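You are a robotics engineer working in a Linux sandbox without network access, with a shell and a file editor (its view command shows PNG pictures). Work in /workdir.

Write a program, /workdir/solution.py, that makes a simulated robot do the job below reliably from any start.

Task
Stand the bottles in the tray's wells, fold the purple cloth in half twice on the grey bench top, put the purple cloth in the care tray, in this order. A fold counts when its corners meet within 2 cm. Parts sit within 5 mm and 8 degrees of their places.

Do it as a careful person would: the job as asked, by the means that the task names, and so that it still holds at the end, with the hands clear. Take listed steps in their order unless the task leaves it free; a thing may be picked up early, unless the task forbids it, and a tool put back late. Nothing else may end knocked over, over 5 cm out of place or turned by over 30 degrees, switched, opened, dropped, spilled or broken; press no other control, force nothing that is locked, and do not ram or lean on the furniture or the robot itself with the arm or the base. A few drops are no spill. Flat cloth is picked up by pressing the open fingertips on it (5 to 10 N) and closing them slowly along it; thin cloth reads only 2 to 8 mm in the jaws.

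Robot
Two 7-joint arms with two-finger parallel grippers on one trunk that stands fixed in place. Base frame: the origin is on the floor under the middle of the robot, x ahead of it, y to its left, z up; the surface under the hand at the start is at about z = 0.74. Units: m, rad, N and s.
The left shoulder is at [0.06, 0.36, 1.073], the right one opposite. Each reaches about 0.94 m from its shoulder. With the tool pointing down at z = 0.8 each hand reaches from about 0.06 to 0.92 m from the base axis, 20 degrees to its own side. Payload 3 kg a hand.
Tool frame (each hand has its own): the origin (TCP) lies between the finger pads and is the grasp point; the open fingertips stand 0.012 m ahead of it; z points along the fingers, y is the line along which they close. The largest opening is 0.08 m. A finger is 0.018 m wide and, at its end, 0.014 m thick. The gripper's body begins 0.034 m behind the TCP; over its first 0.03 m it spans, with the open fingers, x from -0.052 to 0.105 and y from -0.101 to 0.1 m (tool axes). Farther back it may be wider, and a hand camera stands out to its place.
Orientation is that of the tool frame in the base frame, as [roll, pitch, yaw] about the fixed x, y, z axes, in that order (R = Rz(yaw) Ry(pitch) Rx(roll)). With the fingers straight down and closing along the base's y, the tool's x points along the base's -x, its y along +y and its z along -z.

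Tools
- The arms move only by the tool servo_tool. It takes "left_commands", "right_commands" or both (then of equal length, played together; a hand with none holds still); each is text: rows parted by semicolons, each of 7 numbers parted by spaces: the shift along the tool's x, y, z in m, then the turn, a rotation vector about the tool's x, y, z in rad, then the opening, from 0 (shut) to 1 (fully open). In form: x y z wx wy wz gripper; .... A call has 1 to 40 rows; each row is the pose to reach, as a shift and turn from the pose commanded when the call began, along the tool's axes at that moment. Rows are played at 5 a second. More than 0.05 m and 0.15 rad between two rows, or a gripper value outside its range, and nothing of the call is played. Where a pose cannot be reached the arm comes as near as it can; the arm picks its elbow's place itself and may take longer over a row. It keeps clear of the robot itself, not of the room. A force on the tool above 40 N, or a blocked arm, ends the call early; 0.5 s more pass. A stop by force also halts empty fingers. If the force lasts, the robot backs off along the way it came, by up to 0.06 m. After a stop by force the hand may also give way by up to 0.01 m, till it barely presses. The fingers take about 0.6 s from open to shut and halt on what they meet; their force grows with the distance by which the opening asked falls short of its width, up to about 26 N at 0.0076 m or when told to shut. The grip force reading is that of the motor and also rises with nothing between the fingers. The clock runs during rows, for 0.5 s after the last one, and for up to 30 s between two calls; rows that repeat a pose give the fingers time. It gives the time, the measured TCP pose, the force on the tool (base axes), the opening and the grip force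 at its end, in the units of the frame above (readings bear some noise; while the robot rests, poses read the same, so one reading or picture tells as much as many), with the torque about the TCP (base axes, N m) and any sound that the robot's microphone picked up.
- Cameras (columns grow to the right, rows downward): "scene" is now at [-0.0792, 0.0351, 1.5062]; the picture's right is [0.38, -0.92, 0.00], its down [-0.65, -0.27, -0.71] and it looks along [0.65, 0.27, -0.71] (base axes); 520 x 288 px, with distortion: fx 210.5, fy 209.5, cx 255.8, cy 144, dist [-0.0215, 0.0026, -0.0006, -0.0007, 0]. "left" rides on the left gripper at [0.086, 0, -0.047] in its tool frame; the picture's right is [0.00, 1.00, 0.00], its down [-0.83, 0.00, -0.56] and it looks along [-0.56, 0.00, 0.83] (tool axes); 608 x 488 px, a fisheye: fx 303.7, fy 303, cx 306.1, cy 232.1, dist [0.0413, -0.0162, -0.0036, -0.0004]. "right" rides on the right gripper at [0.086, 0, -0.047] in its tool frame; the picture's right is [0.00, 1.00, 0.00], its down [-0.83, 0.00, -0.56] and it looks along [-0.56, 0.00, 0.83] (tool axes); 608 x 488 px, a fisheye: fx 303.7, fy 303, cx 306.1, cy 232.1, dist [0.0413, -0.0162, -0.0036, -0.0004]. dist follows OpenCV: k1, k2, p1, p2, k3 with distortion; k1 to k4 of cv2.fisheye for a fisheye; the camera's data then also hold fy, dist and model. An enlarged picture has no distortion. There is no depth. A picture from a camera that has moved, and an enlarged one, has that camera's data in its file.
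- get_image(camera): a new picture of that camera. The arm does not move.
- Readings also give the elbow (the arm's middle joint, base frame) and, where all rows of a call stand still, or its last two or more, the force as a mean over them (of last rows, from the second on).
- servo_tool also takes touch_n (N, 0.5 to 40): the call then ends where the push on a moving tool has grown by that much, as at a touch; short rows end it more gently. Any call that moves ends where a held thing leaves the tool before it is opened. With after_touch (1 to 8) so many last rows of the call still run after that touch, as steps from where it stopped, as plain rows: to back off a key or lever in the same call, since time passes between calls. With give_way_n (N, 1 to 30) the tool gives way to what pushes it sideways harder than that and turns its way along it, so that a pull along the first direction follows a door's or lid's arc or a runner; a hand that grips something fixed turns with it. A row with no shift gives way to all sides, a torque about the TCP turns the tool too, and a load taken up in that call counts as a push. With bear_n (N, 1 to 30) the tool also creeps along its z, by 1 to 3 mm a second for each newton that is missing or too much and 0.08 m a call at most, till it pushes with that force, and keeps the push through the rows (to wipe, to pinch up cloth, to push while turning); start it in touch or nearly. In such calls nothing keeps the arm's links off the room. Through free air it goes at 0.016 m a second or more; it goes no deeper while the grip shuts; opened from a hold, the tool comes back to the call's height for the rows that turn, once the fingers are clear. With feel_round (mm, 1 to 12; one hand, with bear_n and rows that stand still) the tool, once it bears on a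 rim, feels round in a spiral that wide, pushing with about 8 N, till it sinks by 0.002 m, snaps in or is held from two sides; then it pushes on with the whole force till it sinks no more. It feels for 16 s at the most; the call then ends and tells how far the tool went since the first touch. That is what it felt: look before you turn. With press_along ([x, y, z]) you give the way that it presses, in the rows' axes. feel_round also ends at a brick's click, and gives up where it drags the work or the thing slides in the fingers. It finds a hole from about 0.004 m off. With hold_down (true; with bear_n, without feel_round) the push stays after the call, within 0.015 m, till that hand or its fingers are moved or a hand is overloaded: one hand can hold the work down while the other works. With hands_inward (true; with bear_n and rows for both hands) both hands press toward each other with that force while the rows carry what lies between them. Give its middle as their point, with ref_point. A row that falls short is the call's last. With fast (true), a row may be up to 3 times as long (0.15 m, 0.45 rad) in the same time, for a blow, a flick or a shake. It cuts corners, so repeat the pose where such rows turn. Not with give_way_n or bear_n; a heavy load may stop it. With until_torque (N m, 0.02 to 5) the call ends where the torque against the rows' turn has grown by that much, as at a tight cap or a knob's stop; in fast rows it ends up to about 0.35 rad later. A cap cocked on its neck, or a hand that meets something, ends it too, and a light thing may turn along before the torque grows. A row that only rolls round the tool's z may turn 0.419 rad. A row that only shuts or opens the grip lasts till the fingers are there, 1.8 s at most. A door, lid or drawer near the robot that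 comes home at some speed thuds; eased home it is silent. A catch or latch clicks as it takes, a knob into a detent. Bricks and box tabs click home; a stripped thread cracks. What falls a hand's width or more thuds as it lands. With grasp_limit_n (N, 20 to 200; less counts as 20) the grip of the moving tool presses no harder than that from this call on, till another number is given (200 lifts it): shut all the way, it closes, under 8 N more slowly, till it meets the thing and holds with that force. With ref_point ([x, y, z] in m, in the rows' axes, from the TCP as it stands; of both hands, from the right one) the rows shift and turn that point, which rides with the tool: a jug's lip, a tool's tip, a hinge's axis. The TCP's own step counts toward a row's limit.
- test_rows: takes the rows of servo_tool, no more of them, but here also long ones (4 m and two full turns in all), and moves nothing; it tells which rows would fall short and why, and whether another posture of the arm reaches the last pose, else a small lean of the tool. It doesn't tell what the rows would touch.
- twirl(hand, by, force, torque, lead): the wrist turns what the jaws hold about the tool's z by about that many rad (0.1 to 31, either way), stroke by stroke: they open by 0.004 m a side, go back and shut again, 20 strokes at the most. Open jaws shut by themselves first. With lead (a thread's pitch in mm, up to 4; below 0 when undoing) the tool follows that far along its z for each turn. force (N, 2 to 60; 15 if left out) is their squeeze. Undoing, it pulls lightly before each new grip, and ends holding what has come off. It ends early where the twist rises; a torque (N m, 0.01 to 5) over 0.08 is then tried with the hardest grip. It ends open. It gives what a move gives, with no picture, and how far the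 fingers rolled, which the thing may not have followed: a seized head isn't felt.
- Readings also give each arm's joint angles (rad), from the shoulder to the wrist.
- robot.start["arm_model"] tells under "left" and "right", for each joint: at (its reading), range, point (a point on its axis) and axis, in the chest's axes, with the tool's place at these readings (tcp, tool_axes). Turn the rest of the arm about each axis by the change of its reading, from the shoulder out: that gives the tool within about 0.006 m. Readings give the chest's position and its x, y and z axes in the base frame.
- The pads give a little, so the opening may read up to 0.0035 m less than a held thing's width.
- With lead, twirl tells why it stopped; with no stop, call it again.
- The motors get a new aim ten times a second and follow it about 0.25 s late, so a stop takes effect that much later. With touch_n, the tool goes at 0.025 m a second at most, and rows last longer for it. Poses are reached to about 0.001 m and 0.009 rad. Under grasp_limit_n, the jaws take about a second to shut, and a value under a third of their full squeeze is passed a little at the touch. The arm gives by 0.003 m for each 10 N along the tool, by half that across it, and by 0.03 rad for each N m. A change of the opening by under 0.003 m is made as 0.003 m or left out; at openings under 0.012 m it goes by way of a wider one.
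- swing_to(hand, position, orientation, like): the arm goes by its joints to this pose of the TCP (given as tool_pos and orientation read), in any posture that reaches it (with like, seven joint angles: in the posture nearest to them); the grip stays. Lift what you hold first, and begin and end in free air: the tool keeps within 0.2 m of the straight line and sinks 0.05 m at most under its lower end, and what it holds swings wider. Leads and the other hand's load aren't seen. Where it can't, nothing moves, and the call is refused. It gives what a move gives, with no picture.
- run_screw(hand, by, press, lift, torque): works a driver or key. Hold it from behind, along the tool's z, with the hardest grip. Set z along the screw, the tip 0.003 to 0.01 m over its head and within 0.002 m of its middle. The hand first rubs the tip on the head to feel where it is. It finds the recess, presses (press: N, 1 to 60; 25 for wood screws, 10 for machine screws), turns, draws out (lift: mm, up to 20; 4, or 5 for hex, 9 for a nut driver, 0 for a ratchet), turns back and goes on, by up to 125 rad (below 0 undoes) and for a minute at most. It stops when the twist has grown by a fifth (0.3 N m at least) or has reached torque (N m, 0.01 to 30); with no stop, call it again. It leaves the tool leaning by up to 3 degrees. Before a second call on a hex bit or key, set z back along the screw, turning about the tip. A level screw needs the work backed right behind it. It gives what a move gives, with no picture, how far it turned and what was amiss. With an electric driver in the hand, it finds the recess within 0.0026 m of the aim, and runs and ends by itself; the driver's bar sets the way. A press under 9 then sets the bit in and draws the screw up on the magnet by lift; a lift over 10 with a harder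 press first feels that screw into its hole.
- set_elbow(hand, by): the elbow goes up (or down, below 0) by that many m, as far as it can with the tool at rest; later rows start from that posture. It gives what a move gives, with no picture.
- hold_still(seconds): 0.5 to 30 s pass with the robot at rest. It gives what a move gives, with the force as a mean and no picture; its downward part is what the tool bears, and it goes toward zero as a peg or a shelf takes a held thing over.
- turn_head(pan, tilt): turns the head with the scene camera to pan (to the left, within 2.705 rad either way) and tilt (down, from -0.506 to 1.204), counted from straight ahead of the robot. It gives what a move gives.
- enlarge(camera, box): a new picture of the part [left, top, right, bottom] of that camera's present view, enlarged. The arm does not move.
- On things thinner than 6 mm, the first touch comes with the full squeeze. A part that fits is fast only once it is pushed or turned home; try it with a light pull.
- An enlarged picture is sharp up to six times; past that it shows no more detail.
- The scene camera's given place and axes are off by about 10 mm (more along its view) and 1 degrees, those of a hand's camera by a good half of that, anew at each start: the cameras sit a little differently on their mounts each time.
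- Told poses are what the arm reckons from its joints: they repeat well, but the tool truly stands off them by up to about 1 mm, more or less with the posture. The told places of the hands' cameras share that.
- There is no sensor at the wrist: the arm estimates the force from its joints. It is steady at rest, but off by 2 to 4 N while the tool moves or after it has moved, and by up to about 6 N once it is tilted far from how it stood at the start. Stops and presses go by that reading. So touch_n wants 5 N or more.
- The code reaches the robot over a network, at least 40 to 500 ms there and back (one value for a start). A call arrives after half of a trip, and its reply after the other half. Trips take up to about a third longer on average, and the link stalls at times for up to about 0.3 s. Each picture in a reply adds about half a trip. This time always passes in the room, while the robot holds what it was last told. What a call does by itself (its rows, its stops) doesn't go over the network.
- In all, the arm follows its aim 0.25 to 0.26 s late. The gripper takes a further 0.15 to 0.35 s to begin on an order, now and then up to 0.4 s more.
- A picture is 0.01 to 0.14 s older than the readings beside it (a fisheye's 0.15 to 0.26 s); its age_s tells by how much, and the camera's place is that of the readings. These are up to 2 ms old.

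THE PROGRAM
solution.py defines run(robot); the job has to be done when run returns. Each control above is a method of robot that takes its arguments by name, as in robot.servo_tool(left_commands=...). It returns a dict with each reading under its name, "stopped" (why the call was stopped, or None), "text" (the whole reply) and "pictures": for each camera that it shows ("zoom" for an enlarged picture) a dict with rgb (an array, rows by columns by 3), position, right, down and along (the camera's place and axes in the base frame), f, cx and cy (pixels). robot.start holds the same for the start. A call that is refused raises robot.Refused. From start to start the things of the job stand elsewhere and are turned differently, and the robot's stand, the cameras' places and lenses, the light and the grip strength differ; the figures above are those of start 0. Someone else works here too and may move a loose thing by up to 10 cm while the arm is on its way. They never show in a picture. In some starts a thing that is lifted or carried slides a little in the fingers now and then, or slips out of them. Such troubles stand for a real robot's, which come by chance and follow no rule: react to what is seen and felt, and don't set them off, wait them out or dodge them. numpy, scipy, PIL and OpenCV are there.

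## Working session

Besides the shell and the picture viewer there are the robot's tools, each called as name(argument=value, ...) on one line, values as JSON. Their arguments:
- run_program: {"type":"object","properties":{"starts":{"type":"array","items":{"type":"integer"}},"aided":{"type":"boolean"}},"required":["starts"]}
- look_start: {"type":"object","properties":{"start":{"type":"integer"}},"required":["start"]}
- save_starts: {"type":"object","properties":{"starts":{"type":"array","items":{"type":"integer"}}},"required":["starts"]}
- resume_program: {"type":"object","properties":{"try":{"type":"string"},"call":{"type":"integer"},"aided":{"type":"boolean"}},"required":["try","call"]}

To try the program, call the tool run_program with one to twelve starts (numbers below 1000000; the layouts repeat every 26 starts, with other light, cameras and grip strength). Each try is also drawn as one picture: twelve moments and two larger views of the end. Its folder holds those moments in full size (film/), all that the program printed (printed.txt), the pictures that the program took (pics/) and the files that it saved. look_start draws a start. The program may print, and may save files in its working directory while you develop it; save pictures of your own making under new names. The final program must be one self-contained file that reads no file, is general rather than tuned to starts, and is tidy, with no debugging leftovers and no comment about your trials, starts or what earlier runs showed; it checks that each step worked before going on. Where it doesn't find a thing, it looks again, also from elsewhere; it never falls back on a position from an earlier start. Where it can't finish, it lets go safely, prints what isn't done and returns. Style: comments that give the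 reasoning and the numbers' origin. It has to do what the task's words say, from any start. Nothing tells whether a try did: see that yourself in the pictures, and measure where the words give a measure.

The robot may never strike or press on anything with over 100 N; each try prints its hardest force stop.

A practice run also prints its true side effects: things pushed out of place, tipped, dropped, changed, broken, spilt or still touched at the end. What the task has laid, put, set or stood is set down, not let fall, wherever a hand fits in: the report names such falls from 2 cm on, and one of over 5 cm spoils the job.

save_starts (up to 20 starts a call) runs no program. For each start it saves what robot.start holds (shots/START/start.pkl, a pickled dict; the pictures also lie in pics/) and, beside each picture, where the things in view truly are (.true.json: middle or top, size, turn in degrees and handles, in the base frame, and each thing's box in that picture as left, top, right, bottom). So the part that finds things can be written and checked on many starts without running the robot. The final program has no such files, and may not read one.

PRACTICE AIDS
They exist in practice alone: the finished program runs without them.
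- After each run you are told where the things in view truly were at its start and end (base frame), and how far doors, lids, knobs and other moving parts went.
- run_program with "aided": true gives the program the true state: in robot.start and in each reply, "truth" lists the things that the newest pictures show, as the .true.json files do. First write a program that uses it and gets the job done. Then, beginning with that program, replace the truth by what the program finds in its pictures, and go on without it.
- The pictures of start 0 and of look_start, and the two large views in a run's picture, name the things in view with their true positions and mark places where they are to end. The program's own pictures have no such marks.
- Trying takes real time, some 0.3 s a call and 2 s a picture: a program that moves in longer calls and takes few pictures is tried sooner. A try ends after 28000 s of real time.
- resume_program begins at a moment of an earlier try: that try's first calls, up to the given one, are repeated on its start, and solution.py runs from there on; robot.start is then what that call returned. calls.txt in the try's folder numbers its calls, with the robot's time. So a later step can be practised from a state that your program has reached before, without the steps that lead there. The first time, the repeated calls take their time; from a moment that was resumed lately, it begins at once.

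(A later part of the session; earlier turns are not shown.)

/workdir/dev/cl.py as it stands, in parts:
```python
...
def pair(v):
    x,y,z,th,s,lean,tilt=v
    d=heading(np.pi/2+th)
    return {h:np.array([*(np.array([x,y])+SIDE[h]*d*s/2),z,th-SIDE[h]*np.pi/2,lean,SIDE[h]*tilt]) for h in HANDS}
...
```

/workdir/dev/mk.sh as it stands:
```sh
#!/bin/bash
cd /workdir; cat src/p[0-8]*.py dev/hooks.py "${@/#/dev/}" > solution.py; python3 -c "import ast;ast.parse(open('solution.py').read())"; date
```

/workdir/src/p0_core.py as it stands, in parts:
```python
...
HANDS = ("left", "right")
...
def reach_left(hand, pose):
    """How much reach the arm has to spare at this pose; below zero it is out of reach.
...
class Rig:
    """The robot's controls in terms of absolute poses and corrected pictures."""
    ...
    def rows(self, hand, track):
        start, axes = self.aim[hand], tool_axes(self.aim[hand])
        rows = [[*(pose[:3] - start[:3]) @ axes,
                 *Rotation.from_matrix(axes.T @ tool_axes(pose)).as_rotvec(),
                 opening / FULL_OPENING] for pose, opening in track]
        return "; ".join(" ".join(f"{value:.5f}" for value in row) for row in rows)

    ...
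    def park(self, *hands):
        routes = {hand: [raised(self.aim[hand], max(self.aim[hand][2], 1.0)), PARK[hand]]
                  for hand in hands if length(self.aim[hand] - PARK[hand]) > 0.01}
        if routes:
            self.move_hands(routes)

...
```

View /workdir/tmp/m.png

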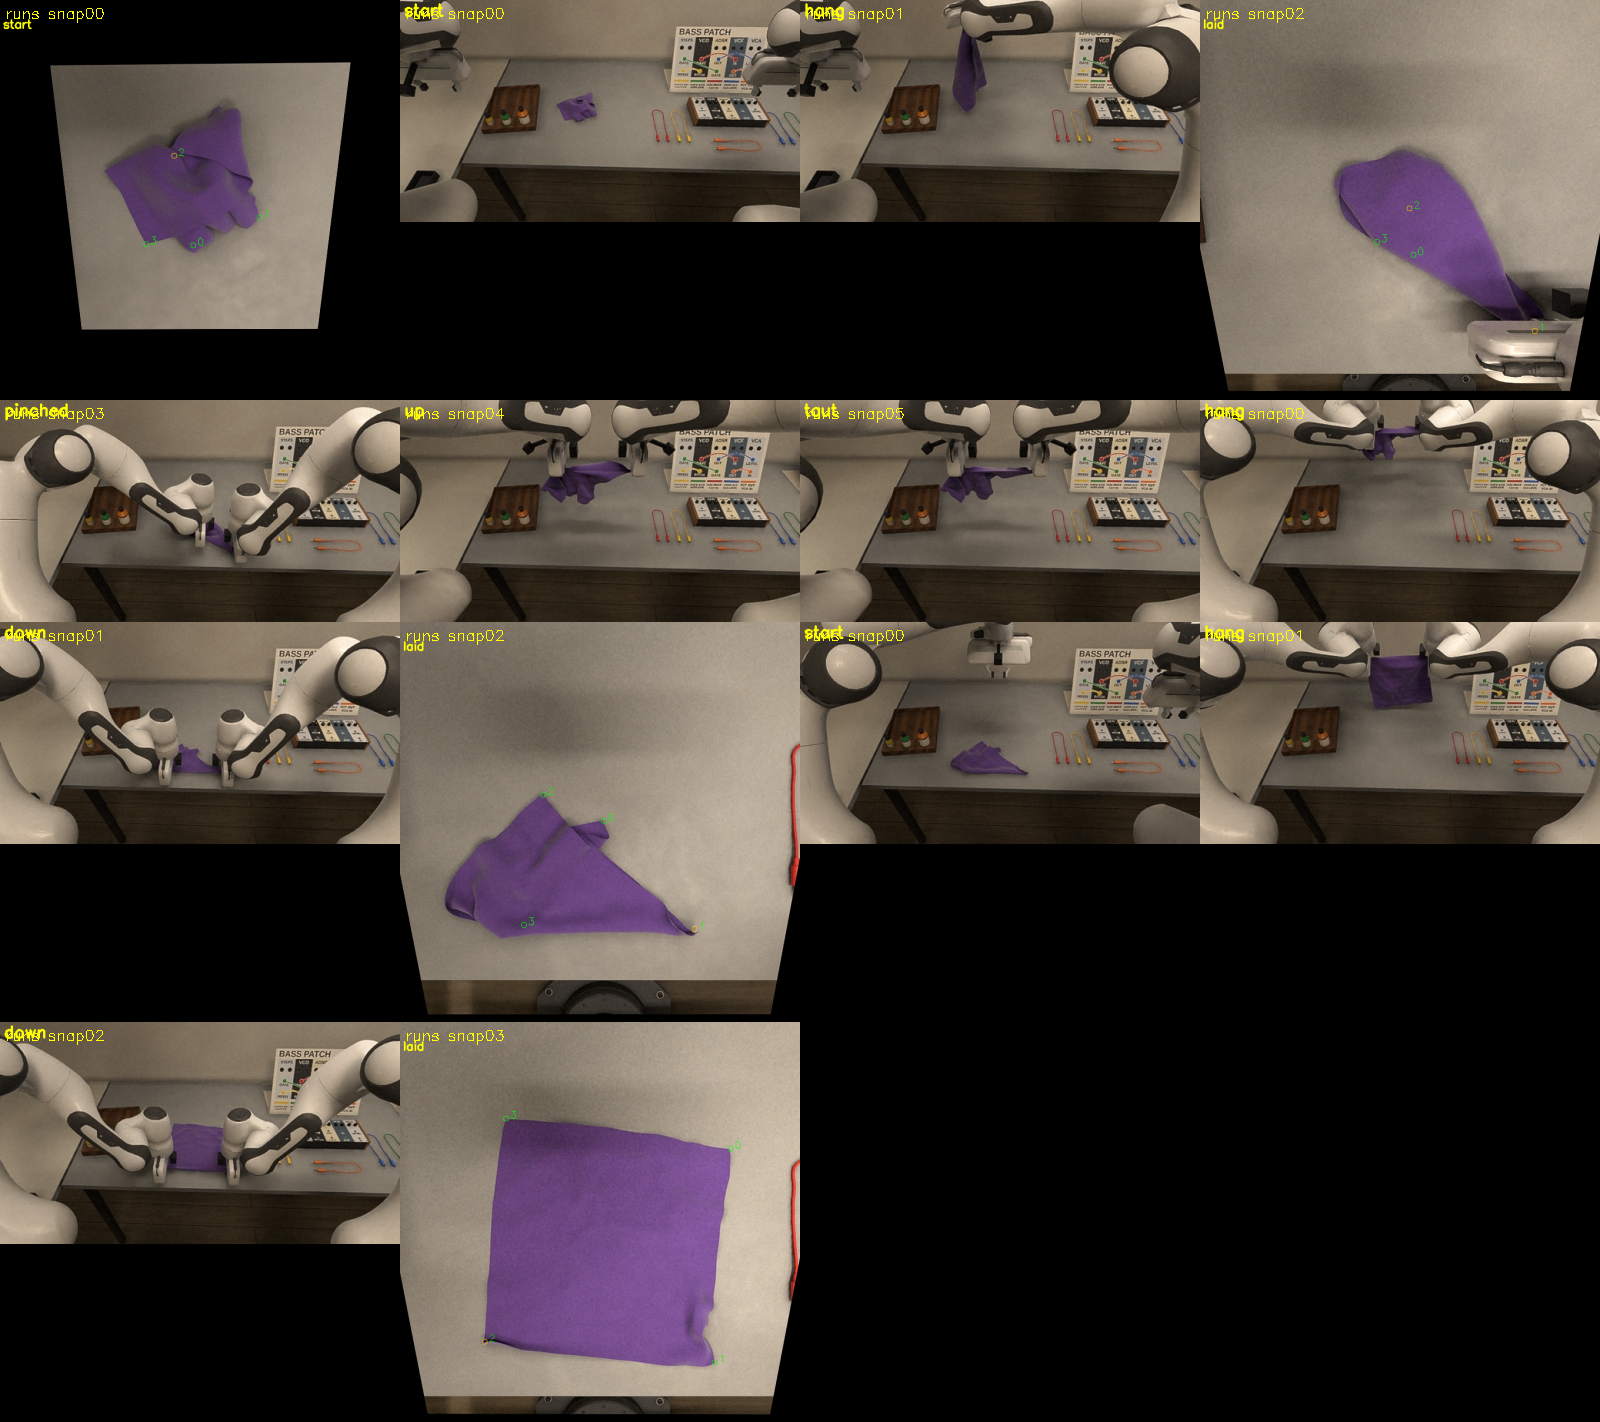

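```bash
cd /workdir && cat > dev/e7.py <<'EOF'
import re
def run(robot):
    rig=Rig(robot)
    rig.park(*HANDS)
    def T(way):
        o=robot.test_rows(**{h+'_commands':rig.rows(h,[(w[h],0.0) for w in way]) for h in HANDS})
        return o
    o=T([pair([0.6,0,0.95,0,0.3,0,0])]); print({k:v for k,v in o.items() if k not in('pictures',)})
    shown=0
    for x in (0.45,0.6,0.72):
      for s,lean in ((0.12,0.2),(0.12,0.3),(0.16,0.2),(0.22,0.15),(0.22,0.0)):
        row=''
        for th in (0,0.4,0.8,1.1,1.35,1.57):
            way=[pair([x,0.0,0.95,th,s+0.12,lean,0]),pair([x,0.0,0.85,th,s,lean,0]),pair([x,0.0,0.755,th,s,lean,0])]
            t=T(way)['text']; ok='short' not in t or 'no row' in t.lower()
            m=min(reach_left(h,way[-1][h]) for h in HANDS)
            row+=' %s(%.2f)'%('ok' if ok else ('ARM' if 'other arm' in t else 'xx'),m)
            if not ok and shown<2: print(t[:400]); shown+=1
        print(x,s,lean,row)
    for x,z,t in ((0.265,1.08,0),(0.265,0.9,0),(0.265,1.08,-0.3),(0.265,0.9,-0.3)):
        for s in (0.12,0.2,0.27):
            print(x,z,t,s,T([pair([0.45,0,1.1,0,s+0.1,0.15,0]),pair([0.45,0,1.1,0,s,0.15,0]),pair([x,0,z,0,s,0.15,t])])['text'][:160])
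EOF
dev/mk.sh cl.py e7.py
```

```text
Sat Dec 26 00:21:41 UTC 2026
```

run_program(starts=[0], aided=true)

```text
start 0: the program ran to its end; ended at 29 s after 104 calls; force stops 0; side effects: none; picture: runs/037_start0/film.png
truly, at the start (base frame, m): care tray middle [0.67, 0.457, 0.755], turned 95.0 degrees; polish bottle middle [0.634, -0.049, 0.795], turned 98.0 degrees; cleaner bottle middle [0.615, 0.041, 0.789], turned 89.0 degrees; oil bottle middle [0.692, -0.035, 0.783], turned 64.0 degrees; purple cloth middle [0.588, 0.246, 0.758], its own corners [[0.495, 0.262, 0.741], [0.497, 0.189, 0.747], [0.644, 0.268, 0.743], [0.565, 0.347, 0.771]], 23% lying open; tray top [0.698, 0.46, 0.745], turned 95.0 degrees; red plug middle [0.481, -0.125, 0.746], turned -90.0 degrees; red lead middle [0.581, -0.145, 0.743]; red plug middle [0.481, -0.165, 0.746], turned -90.0 degrees; yellow plug middle [0.481, -0.21, 0.746], turned -90.0 degrees; yellow lead middle [0.58, -0.23, 0.743]; yellow plug middle [0.481, -0.25, 0.746], turned -90.0 degrees; orange plug middle [0.48, -0.36, 0.746], turned -180.0 degrees
truly, at the end (base frame, m): care tray middle [0.67, 0.457, 0.755], turned 95.0 degrees; polish bottle middle [0.634, -0.049, 0.795], turned 98.0 degrees; cleaner bottle middle [0.615, 0.041, 0.789], turned 89.0 degrees; oil bottle middle [0.692, -0.035, 0.783], turned 64.0 degrees; purple cloth middle [0.588, 0.246, 0.758], its own corners [[0.495, 0.262, 0.741], [0.497, 0.189, 0.747], [0.644, 0.268, 0.743], [0.565, 0.347, 0.771]], 23% lying open; tray top [0.698, 0.46, 0.745], turned 95.0 degrees; orange lead middle [0.46, -0.46, 0.743]; orange plug middle [0.44, -0.36, 0.746], turned -180.0 degrees; orange plug middle [0.48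, -0.36, 0.746], turned -180.0 degrees; modular synthesizer middle [0.62, -0.435, 0.772], turned -90.0 degrees; blue plug middle [0.481, -0.62, 0.746], turned -90.0 degrees; yellow plug middle [0.481, -0.25, 0.746], turned -90.0 degrees; blue plug middle [0.481, -0.66, 0.746], turned -90.0 degrees; yellow plug middle [0.481, -0.21, 0.746], turned -90.0 degrees; blue lead middle [0.58, -0.64, 0.743]; green plug middle [0.481, -0.705, 0.746], turned -90.0 degrees
_top_z': [0.74, 0.752]}, {'name': 'blue plug', 'centre': [0.481, -0.66, 0.746], 'size': [0.012, 0.012, 0.049], 'yaw': -90.0, 'tilt': 90, 'foot_top_z': [0.74, 0.752]}, {'name': 'yellow plug', 'centre': [0.481, -0.21, 0.746], 'size': [0.012, 0.012, 0.049], 'yaw': -90.0, 'tilt': 90, 'foot_top_z': [0.74, 0.752]}, {'name': 'blue lead', 'centre': [0.58, -0.64, 0.743], 'corners': [[0.504, -0.62, 0.746], [0.504, -0.66, 0.746], [0.64, -0.658, 0.742], [0.641, -0.627, 0.742]], 'top_z': 0.746}, {'name': 'green plug', 'centre': [0.481, -0.705, 0.746], 'size': [0.012, 0.012, 0.049], 'yaw': -90.0, 'tilt': 90, 'foot_top_z': [0.74, 0.752]}]}
left hand would fall short: row 2, 3 (row 2: the arm would meet the other arm; short by 0.006 m and 0.0 rad; another posture of the arm reaches the last pose)
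left hand would fall short: row 2 (row 2: the arm would meet the other arm; short by 0.015 m and 0.0 rad; another posture of the arm reaches the last pose)
0.45 0.12 0.2  ok(0.30) ok(0.27) ARM(0.23) ARM(0.20) ARM(0.18) ARM(0.15)
0.45 0.12 0.3  ok(0.31) ok(0.27) ok(0.22) ok(0.19) ok(0.17) ok(0.14)
0.45 0.16 0.2  ok(0.31) ok(0.27) ok(0.22) ok(0.19) ok(0.17) ok(0.14)
0.45 0.22 0.15  ok(0.32) ok(0.27) ok(0.22) ok(0.18) ok(0.16) ok(0.14)
0.45 0.22 0.0  ok(0.31) ok(0.27) ok(0.23) ok(0.20) ok(0.18) ARM(0.15)
0.6 0.12 0.2  ok(0.17) ok(0.14) ARM(0.10) ARM(0.07) ARM(0.06) ARM(0.04)
0.6 0.12 0.3  ok(0.18) ok(0.14) ok(0.09) ok(0.06) ok(0.04) xx(0.03)
0.6 0.16 0.2  ok(0.18) ok(0.14) ok(0.09) ok(0.06) ok(0.04) xx(0.03)
0.6 0.22 0.15  ok(0.19) ok(0.14) ok(0.09) ok(0.05) ok(0.03) xx(0.01)
0.6 0.22 0.0  ok(0.18) ok(0.14) ok(0.10) ok(0.07) ARM(0.05) ARM(0.04)
0.72 0.12 0.2  ok(0.07) ok(0.03) xx(-0.01) xx(-0.03) xx(-0.05) xx(-0.06)
0.72 0.12 0.3  ok(0.07) ok(0.03) xx(-0.02) xx(-0.05) xx(-0.07) xx(-0.08)
0.72 0.16 0.2  ok(0.07) ok(0.03) xx(-0.02) xx(-0.05) xx(-0.07) xx(-0.08)
0.72 0.22 0.15  ok(0.08) ok(0.03) xx(-0.03) xx(-0.06) xx(-0.08) xx(-0.10)
0.72 0.22 0.0  ok(0.07) ok(0.03) xx(-0.01) xx(-0.04) xx(-0.06) xx(-0.07)
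0.265 1.08 0 0.12 every row is in reach
0.265 1.08 0 0.2 every row is in reach
0.265 1.08 0 0.27 every row is in reach
0.265 0.9 0 0.12 every row is in reach
0.265 0.9 0 0.2 every row is in reach
0.265 0.9 0 0.27 every row is in reach
0.265 1.08 -0.3 0.12 every row is in reach
0.265 1.08 -0.3 0.2 every row is in reach
0.265 1.08 -0.3 0.27 every row is in reach
0.265 0.9 -0.3 0.12 every row is in reach
0.265 0.9 -0.3 0.2 every row is in reach
0.265 0.9 -0.3 0.27 every row is in reach
```

```bash
cd /workdir && for r in 033 034 035 036; do echo "=== $r"; sed -n '/^def run(robot)/,$p' runs/${r}_start1/solution.py | cut -c1-220; cat runs/${r}_start1/printed.txt | cut -c1-200 | head -14; done
```

```text
=== 033
def run(robot):
    rig=Rig(robot)
    print(robot.start['text'][:1500])
    for s in (0.114,0.12,0.13):
      for lean in (0,0.1,0.2):
        way=[pair([0.60,0.0,0.79,0,s,lean,0]),pair([0.65,0.0,0.764,0,s,lean,0])]
        t=robot.test_rows(**{h+'_commands':rig.rows(h,[(w[h],0.0) for w in way]) for h in HANDS})['text']
        print(s,lean,t[:260])
clock: 438.5
left_tool_pos: [0.6093, 0.057, 0.789]
left_orientation: [3.134, 0.0, 1.574]
left_force: [0.9, 0.7, -0.3]
left_ft_torque: [-0.26, -0.01, -0.09]
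left_width: 0.0084
left_gripper_force: 19.9
left_joint angles: [-0.527, 1.342, 1.246, 1.799, -1.417, 1.206, -0.36]
left_elbow: [0.3711, 0.4501, 1.1189]
left hand out of reach, approached as far as the arm can: row 1 (row 1: the arm would meet the other arm; short by 0.006 m and 0.0 rad)
right_tool_pos: [0.6185, -0.0574, 0.7806]
right_orientation: [-3.138, 0.0, -1.573]
right_force: [0.4, -1.5, 0.8]
right_ft_torque: [0.23, 0.09, -0.13]
=== 034
def run(robot):
    rig,bench=resume(robot,1); E=0.405; h='left'
    rig.move_hands({k:[shifted(rig.aim[k],[0,SIDE[k]*0.04,0.08])] for k in HANDS})
    rig.park('right')
    for k in HANDS: rig.look(k)
    c=gaps(rig,'start')
    o=see(rig,h,[0.59,0.0],'quarter',0.13); q=o.quad()
    i=length(q-c[:,:2].mean(0)).argmin(); g=unit(q[i]-q[i-2])
    pat(rig,h,q[i]-0.018*g,bearing(g)-np.pi/2); c=gaps(rig,'patted')
    turn=wrap(np.pi-bearing(g)); print(turn)
    shove(rig,h,q.mean(0),-turn+0.0,[E+0.12,0.0],turn)
    o=see(rig,h,[0.52,0.0],'turned',0.13); q=o.quad(); c=gaps(rig,'turned')
    i=q[:,0].argmin(); g=unit(q[i]-q[i-2]); turn=wrap(np.pi-bearing(g))
    shove(rig,h,q[i]-0.08*g,-turn,[E-0.027+0.08,0.0],turn)
    o=see(rig,h,[0.47,0.0],'at edge',0.13); q=o.quad(); c=gaps(rig,'at edge'); K=q[q[:,0].argmin()]; print(K)
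    edge_grasp(rig,{h:K[1]},E,op=0.05)
    gaps(rig,'grasped'); close(rig,h,'grasped',0.04); print(rig.width(h))
    rig.move(h,pair([E-0.012,K[1],0.77,0,0,0,0.7])[h],pair([E+0.09,K[1],0.97,0,0,0,0])[h],speed=0.12)
    gaps(rig,'up')
    ctr=on_tray(bench.tray,COMPARTMENT)
    t=unit(on_tray(bench.tray,[-1,-1])-bench.tray[:2]); yaw2=-np.pi/2+wrap(bearing(t)-np.pi); print(t,yaw2)
    rig.move(h,pose_at(ctr-0.11*t,0.97,yaw2),speed=0.12)
    gaps(rig,'there'); snap(rig,'there',(110,50,300,200))
    line(rig,{h:[pose_at(ctr-0.10*t,0.94,yaw2),pose_at(ctr+0.055*t,0.785,yaw2),pose_at(ctr+0.08*t,0.767,yaw2)]},0.08)
    gaps(rig,'down')
    rig.grip({h:0.04}); rig.move(h,raised(rig.aim[h],0.85),speed=0.1)
    c=gaps(rig,'free')
    pat(rig,h,c[:,:2].mean(0)-0.015*t,yaw2,0.745); gaps(rig,'patted')
    o=see(rig,h,ctr,'in tray',0.14)
start #5 [[7, 7, 17], [0, 0, 17], [8, 4, 1], [1, 5, 11]] [0.649 0.065] max 18 / 10 0.774
patted #12 [[8, 9, 10], [0, 0, 8], [8, 5, 1], [-2, 5, 5]] [0.649 0.065] max 12 / 12 0.774
2.304999976563731
turned #19 [[-12, 1, 10], [0, 0, 9], [-9, 3, 1], [-3, -4, 6]] [0.442 0.001] max 12 / 12 0.774
at edge #26 [[-12, 0, 10], [0, 0, 9], [-9, 3, 1], [-2, -4, 6]] [ 0.388 -0.003] max 12 / 12 0.774
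[ 0.3772 -0.002 ]
grasped #31 [[-7, -7, 38], [0, 0, 24], [-6, -6, 28], [-4, -13, 26]] [0.39  0.005] max 17 / 14 0.778
0.0038
up #34 [[3, -7, 254], [0, 0, 239], [-2, -6, 247], [-1, -13, 244]] [0.496 0.005] max 17 / 13 0.994
[ 0.7865 -0.6175] 0.9052018366025516
there #36 [[5, 7, 255], [0, 0, 239], [8, 6, 247], [11, 12, 244]] [0.624 0.474] max 18 / 16 0.995
there t=524 #38 [[0.629, 0.481, 0.995], [0.624, 0.474, 0.979], [0.632, 0.48, 0.987], [0.635, 0.486, 0.984]] 0.08 0.995 w 0.0034 0.0799
down #40 [[4, 6, 53], [0, 0, 36], [7, 6, 44], [10, 11, 41]] [0.774 0.358] max 18 / 15 0.793
free #43 [[18, -8, 13], [0, 0, 19], [23, -3, 6], [20, 4, 13]] [0.801 0.34 ] max 27 / 23 0.784
=== 035
def run(robot):
    rig,bench=resume(robot,1); E=0.405; h='left'
    for k in HANDS: rig.look(k)
    c=gaps(rig,'start')
    K=c[:,:2].mean(0)+[0.005,-0.03]
    rig.opening[h]=0.08
    for yaw,lean,d in ((np.pi,0.25,0.11),(np.pi*1.3,0.25,0.11),(np.pi*0.7,0.25,0.11)):
        pose=pose_to_view(at_height(K,0.75),d+0.03,yaw-2*np.pi,lean); pose[2]=max(pose[2],0.80)
        try: rig.travel(h,pose,0.88)
        except Setback as e: print(e)
        p=rig.look_closely(h,cube(at_height(K,0.75),[0.04,0.04,0.01]))
        im=np.clip(p.data['rgb'][...,::-1]*(260/p.grey.mean()),0,255).astype(np.uint8)
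        for i,q in enumerate(p.project(c)): cv2.putText(im,str(i),(int(q[0]),int(q[1])),0,0.5,(0,255,0),1); cv2.circle(im,(int(q[0]),int(q[1])),2,(0,255,0),-1)
        cv2.imwrite(f'snap{NS[0]:02d}.png',im); NS[0]+=1
start #3 [[8, 9, 10], [0, 0, 8], [8, 5, 1], [-2, 5, 5]] [0.649 0.065] max 12 / 12 0.774
=== 036
def run(robot):
    rig,bench=resume(robot,1); E=0.405
    for h in HANDS: rig.look(h)
    rig.park('right')
    c=truec(rig)[:,:2]; m=c.mean(0); turn=np.pi/2-bearing(c[0]-c[1])+np.pi; turn=wrap(turn); print(turn)
    shove(rig,'left',m,0.0,[0.63,0.02],turn,op=0.08)
    o=see(rig,'left',[0.62,0.02],'turned',0.22); q=o.quad(); gaps(rig,'turned')
    near=q[np.argsort(q[:,0])[:2]]; near=near[np.argsort(near[:,1])]; turn=np.pi/2-bearing(near[1]-near[0])
    n=-across(unit(near[1]-near[0]))
    shove(rig,'left',near.mean(0)+0.06*n,-turn,[E-0.02+0.06,0.0],turn,op=0.08)
    o=see(rig,'left',[0.54,0.0],'at edge',0.2); q=o.quad(); c=gaps(rig,'at edge'); print(q)
    near=q[np.argsort(q[:,0])[:2]]
    edge_grasp(rig,{'left':near[:,1].max()-0.013,'right':near[:,1].min()+0.013},E)
    c=gaps(rig,'grasped'); print(rig.width('left'),rig.width('right'))
    assert rig.width('left')>0.0003 and rig.width('right')>0.0003
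    rig.move_hands({h:[shifted(rig.aim[h],[-0.005,0,0.02]),shifted(rig.aim[h],[0.03,0,0.09])] for h in HANDS},0.12)
    close(rig,'left','slack',0.07)
    for f in (5,5):
        s=length(rig.aim['left'][:2]-rig.aim['right'][:2])
        rig.play(rig.legs({h:[shifted(rig.aim[h],[0,SIDE[h]*0.02,0])] for h in HANDS},0.03),touch_n=f)
        print(rig.readings['stopped'],rig.readings['left_force'],length(rig.pose('left')[:2]-rig.pose('right')[:2]),rig.width('left'),rig.width('right'))
        gaps(rig,'taut')
    close(rig,'left','taut',0.07)
    rig.move_hands({h:[shifted(rig.aim[h],[0,-SIDE[h]*0.005,0])] for h in HANDS},0.05)
    y=(rig.aim['left'][1]+rig.aim['right'][1])/2; s=rig.aim['left'][1]-rig.aim['right'][1]
    x1=c[2:,0].mean()-0.015
    line(rig,pair_route([E+0.11,y,0.86,0,s,0,0.25],[x1-0.07,y,0.83,0,s,0,0],[x1-0.025,y,0.785,0,s,0,0],n=1),0.1)
    c=gaps(rig,'hover'); close(rig,'left','hover',0.07)
    x1=c[2:,0].mean()-0.02; dy=c[2:,1].mean()-c[:2,1].mean()
    line(rig,pair_route([x1,y+dy,0.764,0,s,0,0],n=1),0.05)
    c=gaps(rig,'down'); print(rig.pose('left'))
    release(rig,HANDS,0.04)
    c=gaps(rig,'free')
    rig.park('right')
    o=see(rig,'left',[0.59,0.0],'strip',0.18)
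-1.4960295889535065
turned #10 [[73, -185, 3], [0, 0, 5], [253, 137, 13], [351, -124, 1]] [0.448 0.057] max 372 / 372 0.766
at edge #17 [[30, -209, 3], [0, 0, -6], [279, 74, 13], [317, -203, 1]] [0.384 0.097] max 377 / 377 0.761
[[ 0.4159 -0.1103]
 [ 0.6998 -0.1034]
 [ 0.6625  0.1725]
 [ 0.3904  0.1003]]
grasped #22 [[15, -208, 5], [0, 0, 22], [261, 77, 13], [300, -200, 1]] [0.388 0.096] max 377 / 376 0.762
0.0024 0.0017
None [-1.3, 1.0, -0.1] 0.224400089126542 0.0024 0.0017
taut #26 [[16, -247, 94], [0, 0, 112], [229, 54, 13], [263, -222, 1]] [0.417 0.115] max 378 / 369 0.852
stopped in row 5 (left hand): the force on the tool changed by as much as was asked; the commanded pose now lies on the row's line, as far along as the tool got [-0.8, -3.1, -1.1] 0.2622023073887795 0
taut #28 [[15, -286, 94], [0, 0, 112], [222, 31, 13], [259, -243, 1]] [0.418 0.135] max 387 / 379 0.852
hover #32 [[1, -276, 33], [0, 0, 56], [12, 37, 13], [49, -238, 1]] [0.628 0.13 ] max 314 / 313 0.796
```

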